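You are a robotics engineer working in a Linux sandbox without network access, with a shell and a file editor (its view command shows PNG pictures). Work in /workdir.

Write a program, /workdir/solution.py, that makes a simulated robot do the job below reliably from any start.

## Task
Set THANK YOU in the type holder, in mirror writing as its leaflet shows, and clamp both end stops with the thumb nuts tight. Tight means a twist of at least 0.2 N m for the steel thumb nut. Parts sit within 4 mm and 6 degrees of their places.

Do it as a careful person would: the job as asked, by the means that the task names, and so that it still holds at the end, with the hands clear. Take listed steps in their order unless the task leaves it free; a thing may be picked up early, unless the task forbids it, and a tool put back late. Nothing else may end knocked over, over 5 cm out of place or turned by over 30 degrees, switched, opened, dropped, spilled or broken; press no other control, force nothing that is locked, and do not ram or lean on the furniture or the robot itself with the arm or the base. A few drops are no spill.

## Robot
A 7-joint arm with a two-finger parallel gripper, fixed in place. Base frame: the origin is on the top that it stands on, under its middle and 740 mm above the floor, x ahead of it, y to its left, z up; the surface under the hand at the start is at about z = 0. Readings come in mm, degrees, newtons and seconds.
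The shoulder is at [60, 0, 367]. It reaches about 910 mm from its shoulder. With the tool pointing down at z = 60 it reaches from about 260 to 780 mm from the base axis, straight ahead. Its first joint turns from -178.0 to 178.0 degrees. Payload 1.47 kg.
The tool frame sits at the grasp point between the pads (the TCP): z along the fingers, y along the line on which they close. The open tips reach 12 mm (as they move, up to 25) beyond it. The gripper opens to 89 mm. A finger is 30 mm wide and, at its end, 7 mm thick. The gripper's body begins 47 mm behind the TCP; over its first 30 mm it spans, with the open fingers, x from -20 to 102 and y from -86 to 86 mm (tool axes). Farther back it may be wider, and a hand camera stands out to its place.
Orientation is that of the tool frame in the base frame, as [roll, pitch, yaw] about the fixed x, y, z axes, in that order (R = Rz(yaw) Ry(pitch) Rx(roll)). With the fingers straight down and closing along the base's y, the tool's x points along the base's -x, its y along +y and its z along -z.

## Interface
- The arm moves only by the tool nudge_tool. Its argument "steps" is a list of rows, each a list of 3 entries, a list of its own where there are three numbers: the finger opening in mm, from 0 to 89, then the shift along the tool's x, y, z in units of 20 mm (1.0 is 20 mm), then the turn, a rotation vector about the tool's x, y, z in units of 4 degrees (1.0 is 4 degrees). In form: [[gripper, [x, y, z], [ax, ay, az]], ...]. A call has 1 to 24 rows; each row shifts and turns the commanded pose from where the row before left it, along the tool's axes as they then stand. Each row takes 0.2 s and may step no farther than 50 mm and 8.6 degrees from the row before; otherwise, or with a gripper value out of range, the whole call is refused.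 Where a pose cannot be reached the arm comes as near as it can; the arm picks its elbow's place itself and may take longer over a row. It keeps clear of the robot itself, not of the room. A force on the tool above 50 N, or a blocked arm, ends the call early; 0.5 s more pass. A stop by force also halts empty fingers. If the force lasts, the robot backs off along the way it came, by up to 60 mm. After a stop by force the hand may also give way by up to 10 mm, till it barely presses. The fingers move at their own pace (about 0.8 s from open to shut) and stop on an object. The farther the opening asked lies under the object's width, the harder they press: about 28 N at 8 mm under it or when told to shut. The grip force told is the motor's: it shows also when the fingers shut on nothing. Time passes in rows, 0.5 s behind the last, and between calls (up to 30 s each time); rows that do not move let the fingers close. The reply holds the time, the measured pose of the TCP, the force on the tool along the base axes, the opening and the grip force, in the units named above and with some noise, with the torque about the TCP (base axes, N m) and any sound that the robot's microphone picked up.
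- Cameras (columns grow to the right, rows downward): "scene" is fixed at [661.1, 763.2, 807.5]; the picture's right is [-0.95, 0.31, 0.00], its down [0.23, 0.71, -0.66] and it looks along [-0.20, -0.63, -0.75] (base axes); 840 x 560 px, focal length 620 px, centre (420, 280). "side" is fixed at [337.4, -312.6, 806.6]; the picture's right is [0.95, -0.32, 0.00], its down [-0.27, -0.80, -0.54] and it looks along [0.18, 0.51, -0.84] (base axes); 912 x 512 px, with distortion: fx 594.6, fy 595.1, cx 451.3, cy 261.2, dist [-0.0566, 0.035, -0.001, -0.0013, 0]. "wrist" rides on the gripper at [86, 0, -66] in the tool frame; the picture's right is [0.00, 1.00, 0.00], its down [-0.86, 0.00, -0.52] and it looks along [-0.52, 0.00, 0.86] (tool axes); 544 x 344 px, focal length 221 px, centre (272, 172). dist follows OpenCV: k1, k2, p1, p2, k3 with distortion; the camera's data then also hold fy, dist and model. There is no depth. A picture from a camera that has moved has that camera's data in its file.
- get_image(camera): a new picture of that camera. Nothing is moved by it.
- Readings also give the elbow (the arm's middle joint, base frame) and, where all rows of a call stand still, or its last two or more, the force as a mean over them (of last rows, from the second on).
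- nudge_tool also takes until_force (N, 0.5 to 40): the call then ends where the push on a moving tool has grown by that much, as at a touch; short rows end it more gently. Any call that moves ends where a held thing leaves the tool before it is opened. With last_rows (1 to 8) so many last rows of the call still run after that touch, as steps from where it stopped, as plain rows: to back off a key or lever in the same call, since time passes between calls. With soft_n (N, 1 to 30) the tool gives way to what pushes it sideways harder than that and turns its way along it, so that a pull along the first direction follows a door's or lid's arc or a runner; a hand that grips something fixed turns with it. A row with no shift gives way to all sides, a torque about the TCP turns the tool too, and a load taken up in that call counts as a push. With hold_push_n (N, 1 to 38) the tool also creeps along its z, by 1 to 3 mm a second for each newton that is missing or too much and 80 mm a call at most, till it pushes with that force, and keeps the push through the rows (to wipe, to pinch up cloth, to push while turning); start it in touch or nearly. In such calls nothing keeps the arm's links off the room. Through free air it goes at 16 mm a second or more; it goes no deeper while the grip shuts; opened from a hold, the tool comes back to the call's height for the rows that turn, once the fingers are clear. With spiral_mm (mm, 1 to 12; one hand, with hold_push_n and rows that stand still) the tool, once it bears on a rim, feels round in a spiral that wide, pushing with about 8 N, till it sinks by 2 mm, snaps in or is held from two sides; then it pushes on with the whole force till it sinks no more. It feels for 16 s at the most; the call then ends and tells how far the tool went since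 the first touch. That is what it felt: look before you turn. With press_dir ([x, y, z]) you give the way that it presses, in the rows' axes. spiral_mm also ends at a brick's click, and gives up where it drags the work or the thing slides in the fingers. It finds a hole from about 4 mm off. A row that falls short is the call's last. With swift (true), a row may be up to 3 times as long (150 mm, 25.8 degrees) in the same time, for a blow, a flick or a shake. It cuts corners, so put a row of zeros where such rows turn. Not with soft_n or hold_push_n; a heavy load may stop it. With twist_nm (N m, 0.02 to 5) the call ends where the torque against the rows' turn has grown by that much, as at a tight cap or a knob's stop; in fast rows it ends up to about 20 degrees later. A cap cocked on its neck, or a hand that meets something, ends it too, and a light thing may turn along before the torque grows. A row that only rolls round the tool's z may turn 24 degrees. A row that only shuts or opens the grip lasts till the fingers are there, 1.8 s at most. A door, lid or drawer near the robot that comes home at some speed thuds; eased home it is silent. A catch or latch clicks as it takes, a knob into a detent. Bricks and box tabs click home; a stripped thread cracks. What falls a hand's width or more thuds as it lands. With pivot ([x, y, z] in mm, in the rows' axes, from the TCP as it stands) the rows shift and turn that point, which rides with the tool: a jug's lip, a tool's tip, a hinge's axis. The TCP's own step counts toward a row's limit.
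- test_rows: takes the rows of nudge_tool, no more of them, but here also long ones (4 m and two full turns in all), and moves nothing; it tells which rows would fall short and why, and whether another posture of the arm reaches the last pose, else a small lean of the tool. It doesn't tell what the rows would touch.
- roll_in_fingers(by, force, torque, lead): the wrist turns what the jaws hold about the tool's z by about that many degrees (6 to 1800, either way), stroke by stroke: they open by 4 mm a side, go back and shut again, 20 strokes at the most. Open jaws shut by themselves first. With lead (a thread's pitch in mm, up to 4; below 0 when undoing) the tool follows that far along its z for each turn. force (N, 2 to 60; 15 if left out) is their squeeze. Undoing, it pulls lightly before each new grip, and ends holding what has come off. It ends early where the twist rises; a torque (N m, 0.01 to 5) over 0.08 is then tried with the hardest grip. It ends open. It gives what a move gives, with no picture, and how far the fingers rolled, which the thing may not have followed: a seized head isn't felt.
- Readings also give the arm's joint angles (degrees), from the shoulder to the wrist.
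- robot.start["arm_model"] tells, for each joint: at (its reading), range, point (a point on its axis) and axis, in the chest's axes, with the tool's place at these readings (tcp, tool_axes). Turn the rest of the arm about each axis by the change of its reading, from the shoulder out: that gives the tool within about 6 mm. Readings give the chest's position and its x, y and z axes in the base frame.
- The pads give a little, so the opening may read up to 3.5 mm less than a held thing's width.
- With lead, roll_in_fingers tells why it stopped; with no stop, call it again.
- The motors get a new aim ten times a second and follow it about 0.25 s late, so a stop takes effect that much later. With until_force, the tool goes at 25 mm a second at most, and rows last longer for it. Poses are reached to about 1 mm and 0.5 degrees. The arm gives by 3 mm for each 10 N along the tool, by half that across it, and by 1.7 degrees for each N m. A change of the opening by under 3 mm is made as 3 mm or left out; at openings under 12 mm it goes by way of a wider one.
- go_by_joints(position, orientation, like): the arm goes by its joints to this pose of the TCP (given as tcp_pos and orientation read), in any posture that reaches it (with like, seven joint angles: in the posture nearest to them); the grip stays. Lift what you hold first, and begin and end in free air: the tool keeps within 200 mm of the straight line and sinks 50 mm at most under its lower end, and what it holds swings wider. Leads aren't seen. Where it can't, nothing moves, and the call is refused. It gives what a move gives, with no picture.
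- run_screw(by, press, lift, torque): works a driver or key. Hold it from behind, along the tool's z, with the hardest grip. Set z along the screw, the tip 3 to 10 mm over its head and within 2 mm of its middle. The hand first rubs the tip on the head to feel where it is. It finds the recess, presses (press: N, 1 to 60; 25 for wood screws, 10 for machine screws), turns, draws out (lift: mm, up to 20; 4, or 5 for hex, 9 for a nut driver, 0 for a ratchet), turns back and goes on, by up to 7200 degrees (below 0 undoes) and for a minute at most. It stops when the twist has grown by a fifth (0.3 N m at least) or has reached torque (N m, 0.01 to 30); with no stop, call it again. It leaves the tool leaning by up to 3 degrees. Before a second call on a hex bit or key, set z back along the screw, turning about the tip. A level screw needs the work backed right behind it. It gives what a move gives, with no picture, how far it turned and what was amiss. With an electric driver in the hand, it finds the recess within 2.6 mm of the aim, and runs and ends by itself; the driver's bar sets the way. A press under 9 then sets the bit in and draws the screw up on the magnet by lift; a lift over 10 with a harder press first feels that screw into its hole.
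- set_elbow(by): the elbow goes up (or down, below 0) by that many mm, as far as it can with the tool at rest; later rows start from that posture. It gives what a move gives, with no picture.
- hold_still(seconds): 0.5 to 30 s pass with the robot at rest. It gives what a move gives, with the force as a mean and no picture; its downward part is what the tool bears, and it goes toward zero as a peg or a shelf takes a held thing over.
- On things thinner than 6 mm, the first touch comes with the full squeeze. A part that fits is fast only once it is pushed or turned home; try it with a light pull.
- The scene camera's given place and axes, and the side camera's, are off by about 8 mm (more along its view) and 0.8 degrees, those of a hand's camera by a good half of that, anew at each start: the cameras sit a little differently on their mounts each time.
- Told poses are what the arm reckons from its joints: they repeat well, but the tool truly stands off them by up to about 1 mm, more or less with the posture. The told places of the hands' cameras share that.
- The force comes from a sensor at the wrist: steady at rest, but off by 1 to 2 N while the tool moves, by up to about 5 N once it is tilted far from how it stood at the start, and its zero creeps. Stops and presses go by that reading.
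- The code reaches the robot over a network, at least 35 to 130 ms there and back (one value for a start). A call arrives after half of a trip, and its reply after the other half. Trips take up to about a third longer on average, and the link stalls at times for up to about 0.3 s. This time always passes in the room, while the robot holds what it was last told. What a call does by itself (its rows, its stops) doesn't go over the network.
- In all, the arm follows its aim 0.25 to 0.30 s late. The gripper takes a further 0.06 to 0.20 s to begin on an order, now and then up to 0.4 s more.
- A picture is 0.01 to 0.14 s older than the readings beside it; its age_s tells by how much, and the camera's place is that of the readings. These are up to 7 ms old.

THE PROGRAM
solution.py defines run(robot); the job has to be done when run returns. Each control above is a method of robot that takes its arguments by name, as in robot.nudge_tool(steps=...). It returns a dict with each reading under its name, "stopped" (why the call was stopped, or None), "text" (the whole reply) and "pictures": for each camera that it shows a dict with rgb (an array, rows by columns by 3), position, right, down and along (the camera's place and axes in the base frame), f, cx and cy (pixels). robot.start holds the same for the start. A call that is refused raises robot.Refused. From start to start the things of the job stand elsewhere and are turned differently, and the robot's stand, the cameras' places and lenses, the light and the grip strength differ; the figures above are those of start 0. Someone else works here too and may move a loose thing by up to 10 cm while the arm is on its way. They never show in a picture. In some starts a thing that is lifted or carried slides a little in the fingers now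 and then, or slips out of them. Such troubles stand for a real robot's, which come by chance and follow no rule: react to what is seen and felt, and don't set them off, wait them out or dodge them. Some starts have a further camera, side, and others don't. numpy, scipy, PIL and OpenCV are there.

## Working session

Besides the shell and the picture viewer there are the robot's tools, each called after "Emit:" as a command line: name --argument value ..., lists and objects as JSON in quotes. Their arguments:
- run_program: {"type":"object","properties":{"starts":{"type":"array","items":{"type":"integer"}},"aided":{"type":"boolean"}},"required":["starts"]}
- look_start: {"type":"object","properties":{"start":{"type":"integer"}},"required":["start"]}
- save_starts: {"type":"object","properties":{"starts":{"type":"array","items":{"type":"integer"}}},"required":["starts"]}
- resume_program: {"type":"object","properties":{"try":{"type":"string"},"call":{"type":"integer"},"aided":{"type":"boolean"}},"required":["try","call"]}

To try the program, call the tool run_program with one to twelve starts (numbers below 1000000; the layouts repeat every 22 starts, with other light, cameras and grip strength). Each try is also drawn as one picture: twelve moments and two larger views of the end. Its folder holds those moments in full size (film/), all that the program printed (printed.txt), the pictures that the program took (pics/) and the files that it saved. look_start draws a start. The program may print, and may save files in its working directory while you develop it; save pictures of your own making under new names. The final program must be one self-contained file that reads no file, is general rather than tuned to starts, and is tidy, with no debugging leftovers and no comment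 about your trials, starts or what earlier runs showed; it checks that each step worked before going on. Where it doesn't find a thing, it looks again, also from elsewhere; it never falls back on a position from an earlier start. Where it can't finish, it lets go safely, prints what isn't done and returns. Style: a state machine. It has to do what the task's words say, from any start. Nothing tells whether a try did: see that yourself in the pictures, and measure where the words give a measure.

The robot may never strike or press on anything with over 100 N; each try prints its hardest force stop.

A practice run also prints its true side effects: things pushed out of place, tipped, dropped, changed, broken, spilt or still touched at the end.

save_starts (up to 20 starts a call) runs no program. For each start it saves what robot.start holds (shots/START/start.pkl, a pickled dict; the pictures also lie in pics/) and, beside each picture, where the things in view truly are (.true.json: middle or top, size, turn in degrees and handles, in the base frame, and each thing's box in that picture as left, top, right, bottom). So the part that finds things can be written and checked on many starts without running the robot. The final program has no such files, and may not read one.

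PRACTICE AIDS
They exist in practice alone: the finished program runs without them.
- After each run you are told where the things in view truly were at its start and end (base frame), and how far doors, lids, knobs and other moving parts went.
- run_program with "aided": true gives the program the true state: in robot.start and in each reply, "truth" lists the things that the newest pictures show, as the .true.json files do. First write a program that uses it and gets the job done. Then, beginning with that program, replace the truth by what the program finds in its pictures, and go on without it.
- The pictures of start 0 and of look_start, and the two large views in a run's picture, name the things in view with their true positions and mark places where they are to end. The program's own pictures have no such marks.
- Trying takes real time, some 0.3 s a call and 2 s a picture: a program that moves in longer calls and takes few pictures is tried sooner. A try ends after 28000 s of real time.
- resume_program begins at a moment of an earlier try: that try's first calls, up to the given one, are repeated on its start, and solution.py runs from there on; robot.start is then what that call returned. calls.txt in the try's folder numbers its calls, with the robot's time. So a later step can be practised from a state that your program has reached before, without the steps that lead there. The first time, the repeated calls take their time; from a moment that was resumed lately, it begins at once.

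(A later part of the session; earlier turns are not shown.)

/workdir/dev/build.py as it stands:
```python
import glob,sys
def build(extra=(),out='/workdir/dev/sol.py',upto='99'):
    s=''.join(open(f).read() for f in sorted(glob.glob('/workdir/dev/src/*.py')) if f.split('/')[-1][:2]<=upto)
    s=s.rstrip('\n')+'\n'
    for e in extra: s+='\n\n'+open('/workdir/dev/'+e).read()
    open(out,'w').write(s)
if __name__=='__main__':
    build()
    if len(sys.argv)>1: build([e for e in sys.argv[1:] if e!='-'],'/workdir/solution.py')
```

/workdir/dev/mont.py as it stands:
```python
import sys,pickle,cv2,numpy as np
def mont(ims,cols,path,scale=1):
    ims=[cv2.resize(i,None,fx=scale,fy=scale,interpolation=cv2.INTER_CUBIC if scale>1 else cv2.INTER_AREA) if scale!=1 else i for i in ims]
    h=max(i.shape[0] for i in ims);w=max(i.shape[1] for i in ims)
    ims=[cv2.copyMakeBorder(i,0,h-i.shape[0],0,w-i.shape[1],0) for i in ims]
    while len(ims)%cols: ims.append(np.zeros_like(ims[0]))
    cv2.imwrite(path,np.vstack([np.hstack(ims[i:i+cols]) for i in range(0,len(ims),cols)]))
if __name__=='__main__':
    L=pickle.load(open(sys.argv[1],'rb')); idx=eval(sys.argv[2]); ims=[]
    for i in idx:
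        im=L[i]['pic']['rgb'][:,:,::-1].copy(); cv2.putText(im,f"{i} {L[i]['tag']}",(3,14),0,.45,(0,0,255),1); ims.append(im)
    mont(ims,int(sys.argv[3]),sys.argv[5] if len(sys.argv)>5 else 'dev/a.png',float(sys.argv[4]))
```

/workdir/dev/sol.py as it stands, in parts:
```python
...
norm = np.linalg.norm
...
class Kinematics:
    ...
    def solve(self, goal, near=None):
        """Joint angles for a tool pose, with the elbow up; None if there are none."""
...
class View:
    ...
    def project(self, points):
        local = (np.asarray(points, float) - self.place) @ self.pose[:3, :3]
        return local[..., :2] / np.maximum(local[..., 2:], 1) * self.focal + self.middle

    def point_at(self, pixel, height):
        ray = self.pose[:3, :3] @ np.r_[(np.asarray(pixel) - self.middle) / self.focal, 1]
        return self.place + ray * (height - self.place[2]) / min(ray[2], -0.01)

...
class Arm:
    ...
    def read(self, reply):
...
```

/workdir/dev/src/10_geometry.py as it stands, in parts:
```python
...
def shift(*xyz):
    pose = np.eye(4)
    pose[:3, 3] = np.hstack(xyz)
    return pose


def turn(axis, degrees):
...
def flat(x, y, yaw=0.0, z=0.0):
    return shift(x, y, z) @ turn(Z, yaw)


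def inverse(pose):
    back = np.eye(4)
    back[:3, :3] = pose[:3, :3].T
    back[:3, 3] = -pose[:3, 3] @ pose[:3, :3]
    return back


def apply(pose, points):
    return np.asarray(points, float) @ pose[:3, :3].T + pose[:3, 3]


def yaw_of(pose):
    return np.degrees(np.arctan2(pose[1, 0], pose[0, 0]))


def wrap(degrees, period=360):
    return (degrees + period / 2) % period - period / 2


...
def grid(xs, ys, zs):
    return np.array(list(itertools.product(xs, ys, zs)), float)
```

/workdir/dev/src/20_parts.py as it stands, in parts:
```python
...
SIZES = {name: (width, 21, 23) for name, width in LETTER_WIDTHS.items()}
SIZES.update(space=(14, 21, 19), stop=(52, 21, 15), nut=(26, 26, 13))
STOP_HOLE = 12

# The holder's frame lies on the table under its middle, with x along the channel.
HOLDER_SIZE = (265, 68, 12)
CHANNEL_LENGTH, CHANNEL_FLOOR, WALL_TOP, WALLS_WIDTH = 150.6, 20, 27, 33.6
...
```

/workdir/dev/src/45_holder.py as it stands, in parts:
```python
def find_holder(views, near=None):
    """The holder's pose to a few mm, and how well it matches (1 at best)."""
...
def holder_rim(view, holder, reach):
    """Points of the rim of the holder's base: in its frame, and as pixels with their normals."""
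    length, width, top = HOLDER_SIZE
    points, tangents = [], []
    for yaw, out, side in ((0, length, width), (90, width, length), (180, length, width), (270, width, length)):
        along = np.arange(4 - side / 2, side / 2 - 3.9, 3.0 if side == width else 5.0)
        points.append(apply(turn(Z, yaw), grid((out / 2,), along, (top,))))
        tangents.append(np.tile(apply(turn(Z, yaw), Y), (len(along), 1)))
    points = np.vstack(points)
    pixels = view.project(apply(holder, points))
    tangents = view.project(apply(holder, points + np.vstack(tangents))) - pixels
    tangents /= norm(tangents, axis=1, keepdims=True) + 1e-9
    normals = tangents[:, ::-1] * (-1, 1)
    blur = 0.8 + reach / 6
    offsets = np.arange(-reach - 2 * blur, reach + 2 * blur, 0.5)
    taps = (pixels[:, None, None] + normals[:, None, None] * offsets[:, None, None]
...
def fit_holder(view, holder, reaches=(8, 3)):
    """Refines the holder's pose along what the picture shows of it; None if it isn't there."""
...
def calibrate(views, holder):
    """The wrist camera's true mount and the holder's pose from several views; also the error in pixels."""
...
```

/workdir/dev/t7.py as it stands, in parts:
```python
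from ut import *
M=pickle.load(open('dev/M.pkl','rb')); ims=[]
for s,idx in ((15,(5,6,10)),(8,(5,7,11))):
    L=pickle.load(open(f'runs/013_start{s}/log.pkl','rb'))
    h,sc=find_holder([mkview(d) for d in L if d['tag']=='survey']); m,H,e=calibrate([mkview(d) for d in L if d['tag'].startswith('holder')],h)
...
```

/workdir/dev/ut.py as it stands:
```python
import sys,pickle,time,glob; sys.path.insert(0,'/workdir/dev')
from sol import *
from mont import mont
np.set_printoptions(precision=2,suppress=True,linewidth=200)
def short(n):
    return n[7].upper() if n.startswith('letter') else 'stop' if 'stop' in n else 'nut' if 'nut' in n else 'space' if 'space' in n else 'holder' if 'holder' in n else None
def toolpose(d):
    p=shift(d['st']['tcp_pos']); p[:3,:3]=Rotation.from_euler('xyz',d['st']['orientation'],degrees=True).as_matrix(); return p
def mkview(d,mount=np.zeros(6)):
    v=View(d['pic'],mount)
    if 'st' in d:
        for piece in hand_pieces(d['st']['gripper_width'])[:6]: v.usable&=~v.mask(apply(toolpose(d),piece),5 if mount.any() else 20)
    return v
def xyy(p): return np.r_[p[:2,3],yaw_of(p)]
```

View /workdir/dev/a.png

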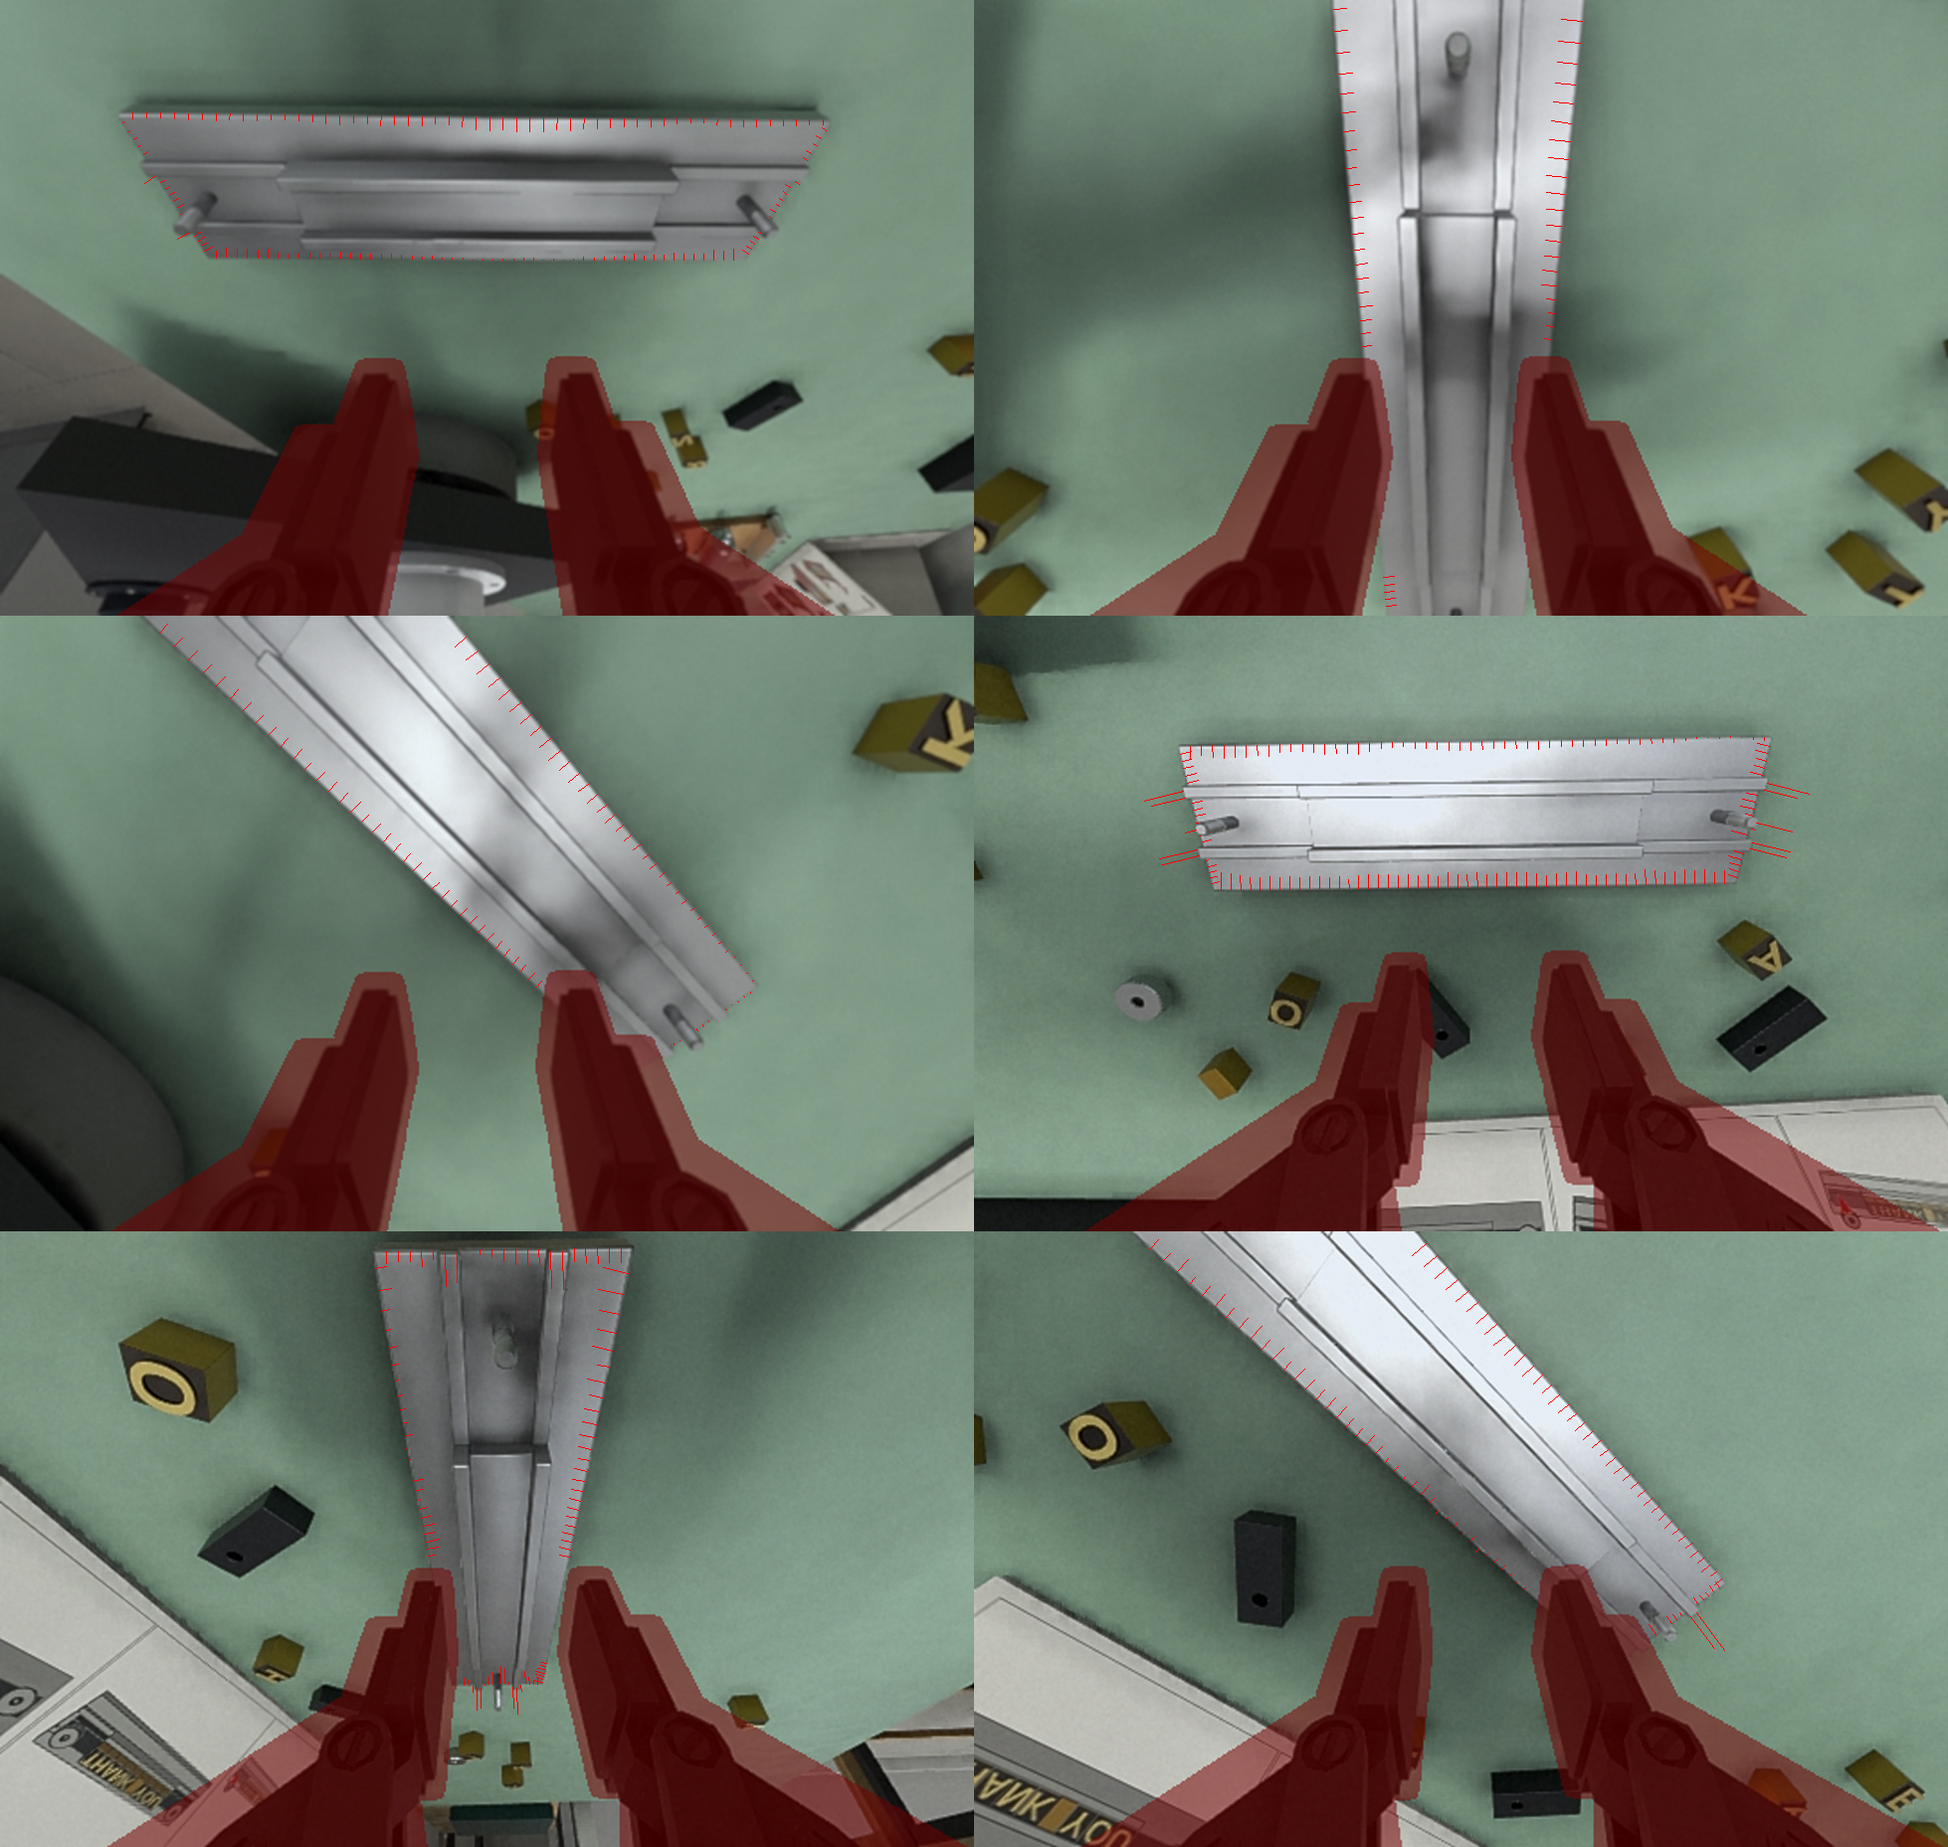

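```bash
cd /workdir; python3 - <<'E'
p='/workdir/dev/src/45_holder.py'; s=open(p).read()
s=s.replace('''    points, tangents = [], []
    for yaw, out, side in ((0, length, width), (90, width, length), (180, length, width), (270, width, length)):
        along = np.arange(4 - side / 2, side / 2 - 3.9, 3.0 if side == width else 5.0)
        points.append(apply(turn(Z, yaw), grid((out / 2,), along, (top,))))
''','''    beside_rails = np.r_[np.linspace(-31, -21, 6), np.linspace(21, 31, 6)]
    lengthwise = np.linspace(-1, 1, 53) * (length / 2 - 4)
    points, tangents = [], []
    for yaw, out, along in zip((0, 90, 180, 270), (length, width) * 2, (beside_rails, lengthwise) * 2):
        points.append(apply(turn(Z, yaw), grid((out / 2 - HOLDER_BEVEL,), along, (top,))))
''')
open(p,'w').write(s)
p='/workdir/dev/src/20_parts.py'; s=open(p).read()
s=s.replace("HOLDER_SIZE = (265, 68, 12)","HOLDER_SIZE, HOLDER_BEVEL = (265, 68, 12), 0.45"); open(p,'w').write(s)
E
python3 dev/build.py; cat > dev/t6.py <<'E'
from ut import *
M={}
for s in (0,8,15):
    L=pickle.load(open(f'runs/013_start{s}/log.pkl','rb'))
    sv=[mkview(d) for d in L if d['tag']=='survey']; t=time.time(); h,sc=find_holder(sv); print(s,xyy(h),sc,time.time()-t)
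    hv=[d for d in L if d['tag'].startswith('holder')]
    m,H,e=calibrate([mkview(d) for d in hv],h); print(m,xyy(H),round(e,2),calibrate.last[9].round(2))
    more=[d for d in L if not d['tag'].startswith('holder') and len(holder_rim(mkview(d,m),H,4)[0])>70]
    m,H,e=calibrate([mkview(d) for d in hv+more],h); print(len(more),m,xyy(H),round(e,2),calibrate.last[9].round(2)); M[s]=m
    for d in hv+more:
        v=mkview(d,M[s]); f=fit_holder(v,H); print('  ',d['tag'],None if f is None else xyy(inverse(H)@f),len(holder_rim(v,H,3)[0]),end='')
    print()
pickle.dump(M,open('dev/M.pkl','wb'))
E
python3 dev/t6.py; cat > dev/t8.py <<'E'
from ut import *
M=pickle.load(open('dev/M.pkl','rb')); G={}
res=.1
def ortho(v,pose,half=14):
    g=np.arange(-half,half+1e-6,res); Xg,Yg=np.meshgrid(g,-g)
    uv=v.project(apply(pose,np.stack([Xg,Yg,0*Xg],-1))).astype(np.float32)
    return cv2.remap(v.rgb,uv,None,cv2.INTER_CUBIC)
for s in (0,8,15):
    L=pickle.load(open(f'runs/013_start{s}/log.pkl','rb'))
    for d in L:
        n=d['tag'][:-3]
        if d['tag'].endswith('125') and len(n)==1:
            t=[t for t in d['truth'] if short(t['name'])==n]
            if not t: continue
            t=t[0]; v=mkview(d,M[s]); P=flat(*t['centre'][:2],t['yaw'],23)
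            if abs(v.place[2]-23)/norm(v.place-P[:3,3])<.93: continue
            o=ortho(v,P); nt=(o[...,0]>.92*o[...,1]).astype(np.uint8); nt=cv2.morphologyEx(nt,cv2.MORPH_OPEN,np.ones((9,9)))
            G.setdefault(n,[]).append(o)
ims=[]; AV={}
for n,os_ in G.items():
    ref=None; acc=[]
    for o in os_:
        f=(o[...,0]*np.clip((o[...,0]/o[...,1]-.85)*8,0,1)); f=f/np.percentile(f,90)
        if ref is None: ref=f; W=np.eye(2,3,dtype=np.float32)
        else: _,W=cv2.findTransformECC(ref,f,np.eye(2,3,dtype=np.float32),cv2.MOTION_EUCLIDEAN)
        acc.append((o,W))
    tm=np.mean([W[:,:2]@[140,140]+W[:,2]-140 for o,W in acc],0)
    a=np.mean([cv2.warpAffine(o,W,o.shape[:2],flags=cv2.INTER_LINEAR+cv2.WARP_INVERSE_MAP,borderMode=cv2.BORDER_REPLICATE) for o,W in acc],0)
    a=cv2.warpAffine(a,np.float32([[1,0,tm[0]],[0,1,tm[1]]]),a.shape[:2],borderMode=cv2.BORDER_REPLICATE); AV[n]=a
    im=cv2.resize(a.clip(0,255).astype(np.uint8)[:,:,::-1],None,fx=1.6,fy=1.6); w=SIZES[n][0]
    cv2.rectangle(im,(int(224.5-w*8),int(224.5-21*8)),(int(224.5+w*8),int(224.5+21*8)),(0,0,255),1); cv2.putText(im,f'{n} {len(acc)}',(3,15),0,.6,(255,255,255)); ims.append(im)
mont(ims,4,'dev/a.png'); pickle.dump(AV,open('dev/AV.pkl','wb'))
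E
python3 dev/t8.py; find / -iname "*.ttf" 2>/dev/null | head
```

```text
0 [481.   135.78  46.11] 0.18333333333333335 0.6626601219177246
[-6.53 -1.95  4.58 -0.8  -0.09 -0.3 ] [488.32 148.8   45.3 ] 0.36 0.05
9 [-5.78 -1.55  4.12 -0.71 -0.35 -0.03] [488.37 148.85  44.98] 0.45 0.2
   holder0_90 [ 0.12  0.09 -0.01] 130   holder0_270 [ 0.06 -0.06 -0.02] 130   holder-80_180 [ 0.07 -0.12  0.  ] 77   holder80_0 [-0.56 -0.38  0.03] 78   holder0_45 [-0.12 -0.35 -0.13] 112   holder0_225 [-0.    0.21 -0.05] 110   holder0_135 [-0.49  0.04  0.04] 86   holder0_315 [0.99 0.44 0.13] 91   survey [ 0.19  0.48 -0.04] 130   stop180 [-0.   -0.67  0.13] 74   H180 [ 0.11 -0.33 -0.04] 100   H125 [0.58 0.63 0.14] 72   stop180 [ 0.23 -0.39  0.08] 89   stop125 [0.4  0.16 0.11] 79   nut125 [ 0.12 -0.24  0.06] 84   Y180 [-0.53 -0.71 -0.32] 72   U180 [-0.01  0.42  0.07] 88
8 [220.72 352.5   86.25] 0.36123456790123465 0.5704343318939209
[-6.2   3.39  7.32 -0.09 -0.03  0.66] [222.25 350.03  85.3 ] 0.27 -0.06
5 [-6.67  3.09  7.28 -0.18  0.14  0.39] [222.22 350.02  85.6 ] 0.24 -0.02
   holder0_90 [-0.02  0.1   0.06] 130   holder0_270 [-0.    0.07  0.02] 130   holder-80_180 [-0.04  0.    0.05] 78   holder80_0 [-0.08 -0.31 -0.08] 77   holder0_45 [-0.07  0.13 -0.02] 107   holder0_225 [0.28 0.15 0.03] 108   holder0_135 [ 0.26 -0.21 -0.04] 84   holder0_315 [ 0.19 -0.06 -0.02] 84   survey [0.09 0.23 0.02] 99   survey [0.3  0.22 0.03] 130   survey [-0.08 -0.03  0.02] 118   O180 [-0.1  -0.22  0.08] 105   stop180 [-0.    0.04  0.05] 73
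15 [299.5   84.   119.25] 0.3064197530864197 0.5695075988769531
[ 2.39  0.02 23.92 -0.07  0.13  0.43] [307.08  87.96 119.11] 0.25 0.11
4 [ 1.7   0.21 23.78  0.02  0.38  0.22] [307.02  88.14 119.37] 0.26 0.2
   holder0_90 [-0.08 -0.1   0.02] 130   holder-80_180 [-0.   -0.08  0.06] 48   holder80_0 [-0.    0.33  0.07] 49   holder0_45 [-0.73 -0.3  -0.11] 116   holder0_225 [0.33 0.03 0.07] 107   holder0_135 [-0.99  0.08  0.1 ] 78   holder0_315 [ 0.75 -0.05  0.11] 78   survey [0.91 0.06 0.13] 111   survey [-0.21 -0.24  0.03] 124   survey [-1.41  0.05 -0.02] 111   K180 [ 0.39 -0.08 -0.12] 73
```

View /workdir/dev/a.png

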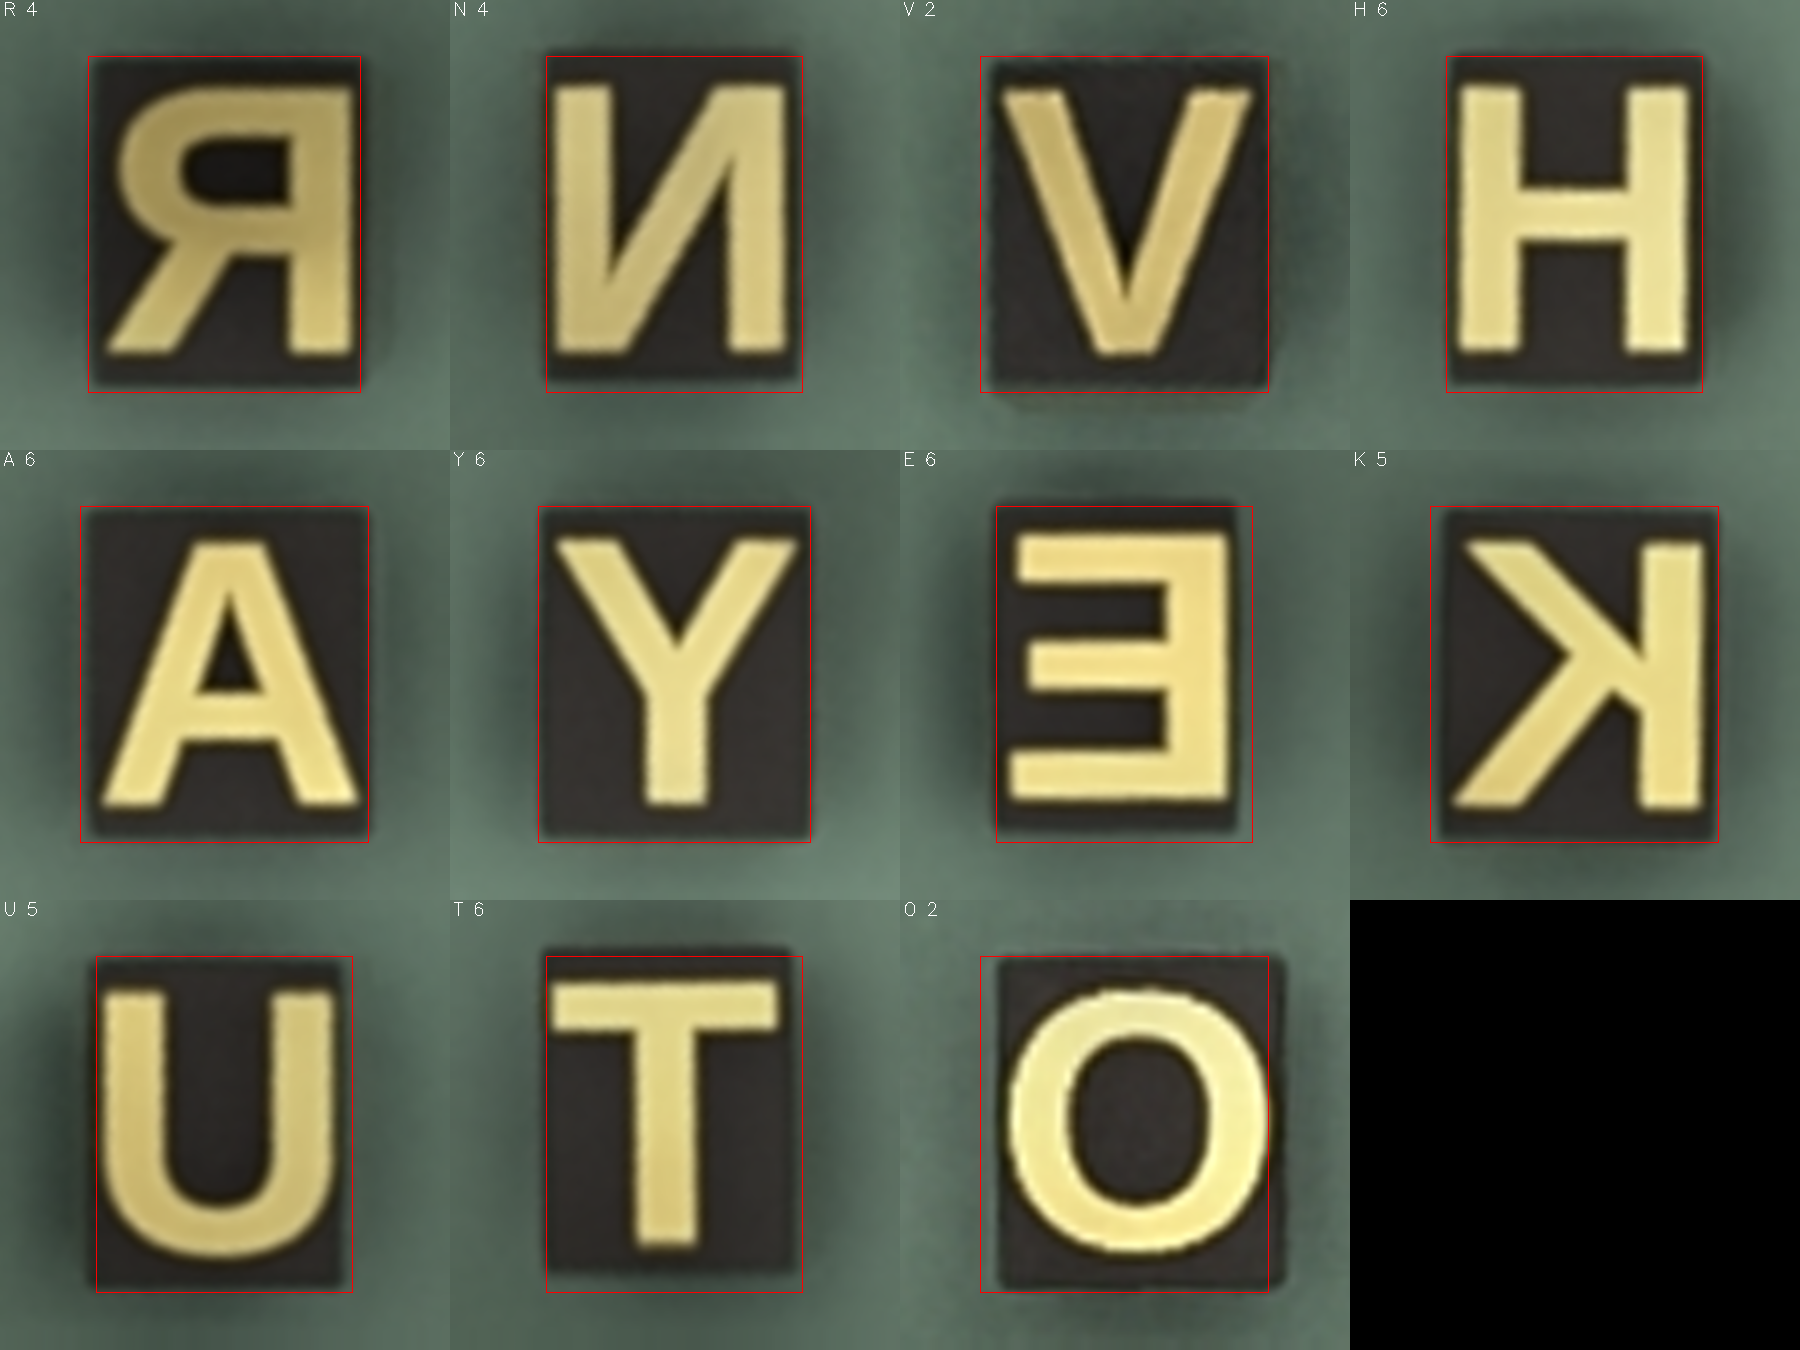

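```bash
cd /workdir; python3 - <<'E'
import pickle,cv2,numpy as np
AV=pickle.load(open('dev/AV.pkl','rb'))
for n in 'UORHK':
    a=AV[n]; r=a[...,0]; hi=cv2.dilate(r,np.ones((31,31))); m=((r>(hi+45)/2)&(r>a[...,1]*.98)&(r>80)).astype(np.uint8)
    cs,_=cv2.findContours(m,cv2.RETR_LIST,cv2.CHAIN_APPROX_NONE); cs=[c for c in cs if len(c)>50]
    al=np.vstack(cs)[:,0]; c0=(al.min(0)+al.max(0))/2
    print(n,[ ' '.join(f'{x:.0f},{-y:.0f}' for x,y in cv2.approxPolyDP(c,1.6,True)[:,0]-c0) for c in cs])
E
```

```text
U ['-68,80 -71,76 -70,-28 -66,-44 -59,-58 -40,-74 -12,-82 25,-80 42,-74 51,-68 63,-52 70,-32 71,74 69,80 66,82 41,82 35,78 35,-24 33,-32 27,-44 18,-50 8,-54 -6,-54 -23,-46 -31,-36 -35,-24 -35,78 -39,82']
O ['-6,54 8,54 24,48 37,34 44,14 43,-20 37,-34 29,-44 19,-50 4,-54 -14,-52 -30,-44 -42,-24 -45,-10 -44,18 -36,36 -23,48', '28,78 7,82 -22,80 -28,76 -35,76 -53,66 -64,56 -74,38 -80,20 -80,-16 -76,-32 -61,-58 -36,-76 -20,-80 -7,-82 25,-80 54,-64 63,-54 74,-36 79,-14 80,8 73,40 56,62 44,72']
R ['38,51 38,12 34,8 -8,8 -22,12 -30,20 -32,40 -20,51 -12,54 32,55', '-54,69 -66,52 -68,39 -68,22 -62,9 -56,1 -38,-11 -36,-15 -72,-72 -74,-80 -40,-81 -36,-78 -6,-28 4,-19 36,-19 38,-22 38,-74 42,-81 72,-80 74,-76 74,80 72,82 -22,82 -40,77']
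H ['-66,82 -69,79 -70,-79 -66,-82 -40,-82 -35,-79 -34,-16 -31,-13 31,-13 34,-16 34,-80 36,-82 67,-82 70,-68 71,76 69,80 38,81 35,78 34,20 32,18 -23,17 -31,18 -34,21 -33,76 -35,80']
K ['-66,82 -68,80 -67,76 -6,12 -76,-76 -76,-79 -61,-82 -37,-80 21,-10 39,-25 38,-76 40,-81 44,-83 72,-82 74,-80 75,80 51,82 41,79 39,16 36,14 -30,81']
```

```bash
cd /workdir/dev/src; python3 - <<'E'
p='20_parts.py'; s=open(p).read()
s=s.replace('''STOP_HOLE = 12
''','''STOP_HOLE, HOLE_RADIUS, RELIEF = 12, 3.6, 1.5

# Outlines of the raised letters as seen on the types, in tenths of a mm. E, R and V are not used.
GLYPHS = dict(
    T="-70,82 70,82 70,52 18,52 18,-82 -18,-82 -18,52 -70,52",
    H="-71,82 -34,82 -34,19 34,19 34,82 71,82 71,-82 34,-82 34,-13 -34,-13 -34,-82 -71,-82",
    A="-80,-82 -21,82 21,82 80,-82 43,-82 30,-42 -30,-42 -43,-82 | -21,-12 0,52 21,-12",
    N="-71,-82 -71,82 -36,82 -36,-42 28,82 71,82 71,-82 36,-82 36,40 -27,-82",
    K="76,82 39,82 39,12 -30,82 -70,82 -5,12 -78,-82 -36,-82 22,-10 39,-24 39,-82 76,-82",
    Y="-76,82 -38,82 0,16 38,82 76,82 19,-14 19,-82 -19,-82 -19,-14",
    O="0,83 30,78 55,64 74,38 81,0 74,-38 55,-64 30,-78 0,-83 -30,-78 -55,-64 -74,-38 -81,0 -74,38 -55,64 -30,78"
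      " | 0,54 24,48 39,30 45,0 39,-30 24,-48 0,-54 -24,-48 -39,-30 -45,0 -39,30 -24,48",
    U="-71,82 -35,82 -35,-26 -25,-46 0,-54 25,-46 35,-26 35,82 71,82 71,-28 61,-57 38,-76 0,-83 -38,-76 -61,-57"
      " -71,-28",
    E="-68,-82 -68,-52 31,-52 31,-14 -56,-14 -56,16 31,16 31,52 -63,52 -63,82 68,82 68,-82",
    R="75,82 -25,82 -54,70 -68,42 -66,15 -54,-2 -35,-13 -77,-82 -37,-82 0,-19 38,-19 38,-82 75,-82"
      " | 38,54 38,8 -14,9 -31,22 -31,40 -16,53",
    V="-79,82 -42,82 0,-49 42,82 79,82 18,-82 -18,-82")
''')
open(p,'w').write(s)
E
cat > 50_shapes.py <<'E'
@functools.lru_cache(maxsize=None)
def glyph_image(name, blur):
    """The letter's face at 10 pixels a mm, with its middle at (150, 150)."""
    image = np.zeros((301, 301), np.float32)
    outlines = [[pair.split(",") for pair in outline.split()] for outline in GLYPHS[name].split("|")]
    cv2.fillPoly(image, [np.array(outline).astype(np.int32) + 150 for outline in outlines], 1)
    return cv2.GaussianBlur(image, (0, 0), blur)


def soft(depth):
    """How much of a pixel is covered that lies this many pixels inside an edge."""
    return 0.5 + 0.5 * np.tanh(depth / 0.9)


class Patch:
    """Some pixels of a picture, to which a part drawn in free colours is fitted."""

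    CHANNELS = np.array([[0.33, 1.0, 0.3], [0.33, -0.82, 0.3], [0.33, 0.0, -0.6]])

    def __init__(self, view, mask, on_table=True):
        self.view, self.on_table = view, on_table
        rows, columns = np.nonzero(mask & view.usable)
        every = len(rows) // 3000 + 1
        self.pixels = np.c_[columns, rows][::every].astype(float)
        self.colours = (view.rgb[rows, columns] @ self.CHANNELS)[::every]
        self.rays = np.c_[(self.pixels - view.middle) / view.focal, np.ones(len(self.pixels))] @ view.pose[:3, :3].T
        self.ramps = ((self.pixels - self.pixels.mean(0)) / 20).T
        self.floor = view.place - self.rays * view.place[2] / np.minimum(self.rays[:, 2:], -0.01)

    def face(self, points):
        """Cover of a convex face whose corners run anticlockwise as seen from outside."""
        outline = self.view.project(points)
        sides = np.roll(outline, -1, axis=0) - outline
        inward = sides[:, ::-1] * (1, -1) / (norm(sides, axis=1, keepdims=True) + 1e-9)
        return soft(self.pixels @ inward.T - (outline * inward).sum(1)).prod(1)

    def layers(self, name, pose, marked):
        """Covers of the part's visible faces, the largest first, and of the marks on them."""
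        half = np.array(SIZES[name]) / 2
        eye, rays = apply(inverse(pose), self.view.place), self.rays @ pose[:3, :3]
        scale = self.view.focal / ((pose[:3, 3] - self.view.place) @ self.view.pose[:3, 2])

        def on_plane(height):
            return eye[:2] + rays[:, :2] * (height - eye[2]) / (rays[:, 2:] + 1e-9)

        near = on_plane(np.sign(eye[2]) * half[2])
        if name == "nut":
            through = on_plane(-np.sign(eye[2]) * half[2]) - near
            part = np.clip(-(near * through).sum(1) / ((through ** 2).sum(1) + 1e-9), 0, 1)
            whole = soft((half[0] - norm(near + through * part[:, None], axis=1)) * scale)
            faces = [soft((half[0] - 0.4 - norm(near, axis=1)) * scale)]
            faces.append(whole - faces[0])
        else:
            drop = RELIEF * Z / 2 * (name in GLYPHS)
            faces = []
            for axis in np.nonzero(abs(eye) > half)[0]:
                side = np.sign(eye[axis])
                square = np.roll([(side, a, b * side) for a, b in ((1, 1), (-1, 1), (-1, -1), (1, -1))], axis, 1)
                faces.append(self.face(apply(pose, square * (half - drop) - drop)))
            faces.sort(key=lambda cover: -cover.sum())
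        marks = []
        if name in ("nut", "stop") and abs(eye[2]) > half[2]:
            hole = (STOP_HOLE * (name == "stop"), 0)
            marks.append(soft((HOLE_RADIUS - norm(near - hole, axis=1)) * scale))
        if name in GLYPHS and marked and eye[2] > half[2]:
            image = glyph_image(name, round(7 / scale) + 1)
            marks.append(cv2.remap(image, (near[None] * 10 + 150).astype(np.float32), None, cv2.INTER_LINEAR)[0])
        return faces, marks

    def errors(self, name, pose, marked=True):
        faces, marks = self.layers(name, pose, marked)
        behind = 1 - sum(faces)
        columns = [behind, *faces, *marks, *(self.ramps * behind), *(self.ramps * faces[0])]
        if self.on_table:
            outside = np.maximum(abs(apply(inverse(pose), self.floor)) - np.array(SIZES[name]) / 2, 0)
            away = norm(self.floor - pose[:3, 3], axis=1) - 14 if name == "nut" else norm(outside, axis=1)
            columns.append(behind * np.exp(-np.maximum(away, 0) / 4))
        design = np.array(columns)
        colours = np.linalg.solve(design @ design.T + 0.01 * np.eye(len(design)), design @ self.colours)
        return (self.colours - design.T @ colours).ravel()

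    def misfit(self, name, pose, marked=True):
        """What share of the patch's contrast the part leaves unexplained."""
        return norm(self.errors(name, pose, marked)) / norm(self.colours - self.colours.mean(0))

    def fit(self, name, posed, freedoms=3, marked=True, rounds=6):
        """The best pose among posed(values), from values of zero on, and its misfit."""
        values = np.zeros(freedoms)
        errors = self.errors(name, posed(values), marked)
        for _ in range(rounds):
            slopes = np.array([self.errors(name, posed(values + 0.1 * unit), marked) - errors
                               for unit in np.eye(freedoms)]) / 0.1
            step = -np.linalg.solve(slopes @ slopes.T + 200 * np.eye(freedoms), slopes @ errors)
            tries = [(self.errors(name, posed(values + step * stretch), marked), stretch) for stretch in (1, 2.5)]
            errors, stretch = min(tries, key=lambda entry: norm(entry[0]))
            values = values + step * stretch
            if norm(step) < 0.03:
                break
        return posed(values), self.misfit(name, posed(values), marked)

    def settle(self, name, pose, **options):
        """Fits a part that may be shifted and turned on its support."""
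        return self.fit(name, lambda v: shift(v[0], v[1], 0) @ spun(pose, 2 * v[2]), **options)


def spun(pose, degrees):
    """The pose turned about the vertical through it."""
    return shift(pose[:3, 3]) @ turn(Z, degrees) @ shift(-pose[:3, 3]) @ pose


def recognise(view, blob):
    """The (misfit, name, pose) of each reading of a blob as an upright part, best first."""
    patch = Patch(view, cv2.dilate(blob.astype(np.uint8), np.ones((9, 9))) > 0)
    middle = np.argwhere(blob).mean(0)[::-1]

    def rough(name, yaws, marked=True):
        start = shift(view.point_at(middle, SIZES[name][2] / 2))
        pose = min((spun(start, yaw) for yaw in yaws), key=lambda pose: patch.misfit(name, pose, marked))
        return patch.settle(name, pose, marked=marked)

    readings = []
    for name, yaws in (("nut", (0,)), ("stop", range(0, 180, 12)), ("space", range(0, 180, 15))):
        pose, misfit = rough(name, yaws)
        readings.append((misfit, name, pose))
        if name == "stop":
            readings.append((patch.misfit(name, spun(pose, 180)), name, spun(pose, 180)))
    start = shift(view.point_at(middle, SIZES["O"][2] / 2))
    guesses = [(patch.misfit(name, spun(start, yaw)), name, spun(start, yaw))
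               for name in GLYPHS for yaw in range(0, 360, 15)]
    for _, name, pose in sorted(guesses, key=lambda entry: entry[0])[:8]:
        pose, misfit = patch.settle(name, pose)
        readings.append((misfit, name, pose))
    return sorted(readings, key=lambda entry: entry[0])


def blobs(view, ignore):
    """Masks of what stands on the table, apart from the ignored pixels."""
    solid = (~view.table & view.usable & ~ignore).astype(np.uint8)
    solid = cv2.morphologyEx(cv2.morphologyEx(solid, cv2.MORPH_CLOSE, np.ones((3, 3))), cv2.MORPH_OPEN, np.ones((3, 3)))
    count, labels, stats, middles = cv2.connectedComponentsWithStats(solid)
    for label in range(1, count):
        spot = view.point_at(middles[label], 10)
        depth = (spot - view.place) @ view.pose[:3, 2]
        area = stats[label, cv2.CC_STAT_AREA] * (depth / view.focal) ** 2 * depth / norm(spot - view.place)
        if 130 < area < 3500 and stats[label, cv2.CC_STAT_AREA] > 25:
            yield labels == label, spot, area


E
cd /workdir; python3 dev/build.py; cat > dev/t9.py <<'E'
from ut import *
M=pickle.load(open('dev/M.pkl','rb')); s=int(sys.argv[1])
L=pickle.load(open(f'runs/013_start{s}/log.pkl','rb')); R=[]
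for i,d in enumerate(L):
    if not d['tag'][-3:] in('125','180') or d['tag'].startswith('hol') or i%2: continue
    v=mkview(d,M[s])
    for b,spot,area in blobs(v,np.zeros_like(v.usable)):
        dist=norm(spot-v.place); ob=np.degrees(np.arccos(v.place[2]/norm(spot*(1,1,0)-v.place)))
        if dist>260 or ob>50: continue
        cut=(cv2.dilate(b.astype(np.uint8),np.ones((5,5)))>0); cut=(cut&~v.usable).any() or cut[[0,-1]].any() or cut[:,[0,-1]].any()
        if cut: continue
        t0=time.time(); r=recognise(v,b); m,n,p=r[0]
        tt=min(d['truth'],key=lambda t:norm(np.array(t['centre'][:2])-spot[:2]),default=None)
        if tt is None or norm(np.array(tt['centre'][:2])-spot[:2])>12: tn='?'; e=''
        else: tn=short(tt['name']); e=np.r_[p[:2,3]-tt['centre'][:2],wrap(yaw_of(p)-tt['yaw'])].round(1)
        sec=[(round(x[0],2),x[1]) for x in r if x[1]!=n or abs(wrap(yaw_of(x[2])-yaw_of(p)))>30][:2]
        print(i,tn,n,'OK ' if tn==n else 'BAD',round(m,2),[(float(a),b) for a,b in sec],e,round(dist),round(ob),round(area),round(time.time()-t0,1))
E
python3 dev/t9.py 0
```

```text
14 N N OK  0.28 [(0.28, 'N'), (0.3, 'N')] [   0.5    0.2 -179.8] 161 39 570 0.4
14 R R OK  0.32 [(0.66, 'H'), (0.66, 'U')] [-0.1 -0.2 -0.3] 122 8 434 0.3
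16 space space OK  0.18 [(0.32, 'T'), (0.32, 'T')] [  0.7   0.5 179.6] 176 8 420 0.2
16 N N OK  0.22 [(0.22, 'N'), (0.22, 'N')] [0.1 1.  0.4] 209 32 592 0.3
18 space space OK  0.18 [(0.38, 'T'), (0.38, 'T')] [ -0.1   0.  179.7] 121 8 406 0.3
18 nut nut OK  0.76 [(0.82, 'space'), (0.85, 'K')] [ -3.1  10.2 -17. ] 167 42 392 0.4
20 space space OK  0.22 [(0.46, 'E'), (0.47, 'T')] [  0.7  -0.3 179.5] 160 38 476 0.3
20 N N OK  0.31 [(0.31, 'N'), (0.31, 'N')] [-0.2  0.4  0.4] 123 8 422 0.3
20 R R OK  0.27 [(0.55, 'H'), (0.55, 'U')] [-0.6  0.2  0.5] 163 40 660 0.4
22 N N OK  0.27 [(0.27, 'N'), (0.27, 'N')] [   0.3   -0.3 -179.5] 216 34 586 0.4
22 V V OK  0.22 [(0.44, 'A'), (0.44, 'A')] [ 0.2 -0.3  0.2] 178 8 416 0.2
22 O O OK  0.22 [(0.22, 'O'), (0.22, 'O')] [   0.6    0.  -179.5] 199 27 576 0.3
22 nut stop BAD 0.72 [(0.73, 'nut'), (0.78, 'space')] [ 12.4   3.1 177.6] 250 44 374 0.3
24 V V OK  0.24 [(0.46, 'A'), (0.46, 'A')] [-0.1 -0.2 -0.2] 123 8 449 0.3
26 nut nut OK  0.27 [(0.66, 'Y'), (0.66, 'Y')] [ -0.2   0.  -17. ] 118 8 530 0.4
28 stop stop OK  0.28 [(0.41, 'stop'), (0.81, 'space')] [ 0.9  0.8 -0.1] 188 22 1146 0.4
28 stop stop OK  0.43 [(0.5, 'stop'), (0.78, 'space')] [ 1.2 -0.1 -0.9] 174 8 1087 0.3
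28 space space OK  0.25 [(0.41, 'A'), (0.41, 'A')] [  0.3  -0.1 179. ] 242 43 543 0.3
30 nut nut OK  0.74 [(0.8, 'space'), (0.82, 'U')] [ -9.2  -0.1 -17. ] 158 39 410 0.3
30 stop stop OK  0.34 [(0.42, 'stop'), (0.8, 'space')] [ 0.6 -0.2 -0.5] 119 8 1121 0.4
30 H H OK  0.24 [(0.28, 'H'), (0.28, 'H')] [-0.2  0.7 -0.4] 140 30 594 0.3
32 stop stop OK  0.26 [(0.32, 'stop'), (0.84, 'space')] [-0.3 -0.3 -0.1] 134 24 1135 0.4
32 H H OK  0.26 [(0.31, 'H'), (0.31, 'H')] [-0.3  0.3 -0.4] 123 8 412 0.3
34 stop stop OK  0.27 [(0.4, 'stop'), (0.88, 'T')] [ 0.8 -0.4 -0.3] 192 25 1034 0.3
34 stop stop OK  0.46 [(0.53, 'stop'), (0.76, 'nut')] [0.4 0.2 0.3] 174 8 1102 0.4
34 nut space BAD 0.68 [(0.68, 'nut'), (0.82, 'K')] [  3.4   7.3 -67.4] 237 42 394 0.3
34 H H OK  0.22 [(0.24, 'H'), (0.5, 'N')] [-0.   0.2 -0.6] 208 32 599 0.3
34 nut nut OK  0.67 [(0.69, 'space'), (0.71, 'O')] [ -8.9  -5.7 -17. ] 244 43 394 0.3
36 stop stop OK  0.37 [(0.45, 'stop'), (0.86, 'space')] [0.1 0.7 0.2] 119 8 1134 0.4
38 A A OK  0.26 [(0.42, 'V'), (0.43, 'V')] [-0.9 -0.3  0.3] 122 9 431 0.3
40 O O OK  0.19 [(0.19, 'O'), (0.19, 'O')] [ 0.9 -0.2 -0.2] 179 8 436 0.2
40 R R OK  0.24 [(0.41, 'H'), (0.42, 'H')] [ 0.2 -0.8 -0.1] 251 44 600 0.3
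42 O O OK  0.26 [(0.26, 'O'), (0.26, 'O')] [ 0.4 -0.3  0.1] 124 31 644 0.3
44 nut nut OK  0.13 [(0.69, 'O'), (0.69, 'O')] [   0.     0.8 -177. ] 118 8 550 0.4
46 Y Y OK  0.21 [(0.69, 'V'), (0.69, 'T')] [ 0.6 -0.2 -0.2] 178 8 406 0.3
46 nut nut OK  0.64 [(0.75, 'space'), (0.81, 'stop')] [  5.1  -9.6 -17. ] 245 43 387 0.3
46 U U OK  0.22 [(0.5, 'R'), (0.51, 'O')] [ 2.  -0.  -0.2] 231 39 567 0.3
46 H H OK  0.26 [(0.26, 'H'), (0.26, 'H')] [  0.9  -0.4 179.9] 239 41 630 0.3
48 Y Y OK  0.24 [(0.76, 'T'), (0.76, 'T')] [-0.3 -0.2 -0.1] 123 8 414 0.3
48 U U OK  0.28 [(0.57, 'O'), (0.57, 'O')] [ 0.7 -0.2 -0.1] 179 45 599 0.4
50 E E OK  0.26 [(0.65, 'E'), (0.65, 'E')] [0.7 0.4 0. ] 123 8 407 0.3
50 nut nut OK  0.71 [(0.74, 'space'), (0.76, 'O')] [  -7.6   -6.3 -177. ] 169 42 412 0.4
52 K K OK  0.25 [(0.7, 'R'), (0.7, 'N')] [ 0.5 -0.2 -0.4] 178 8 446 0.2
54 U U OK  0.21 [(0.64, 'O'), (0.64, 'O')] [ 0.6 -0.5 -0.3] 179 8 395 0.3
54 T T OK  0.22 [(0.49, 'T'), (0.49, 'T')] [1.1 1.2 0.2] 251 44 548 0.3
54 stop stop OK  0.25 [(0.27, 'stop'), (0.78, 'N')] [-0.3  0.5 -0.4] 254 44 895 0.4
54 nut nut OK  0.68 [(0.7, 'space'), (0.74, 'H')] [  11.2    0.2 -177. ] 259 45 387 0.2
56 U U OK  0.25 [(0.69, 'O'), (0.69, 'O')] [ 0.1 -0.6 -0. ] 123 9 417 0.3
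58 T T OK  0.26 [(0.71, 'T'), (0.71, 'T')] [-0.9 -0.3  0.4] 123 8 404 0.3
```

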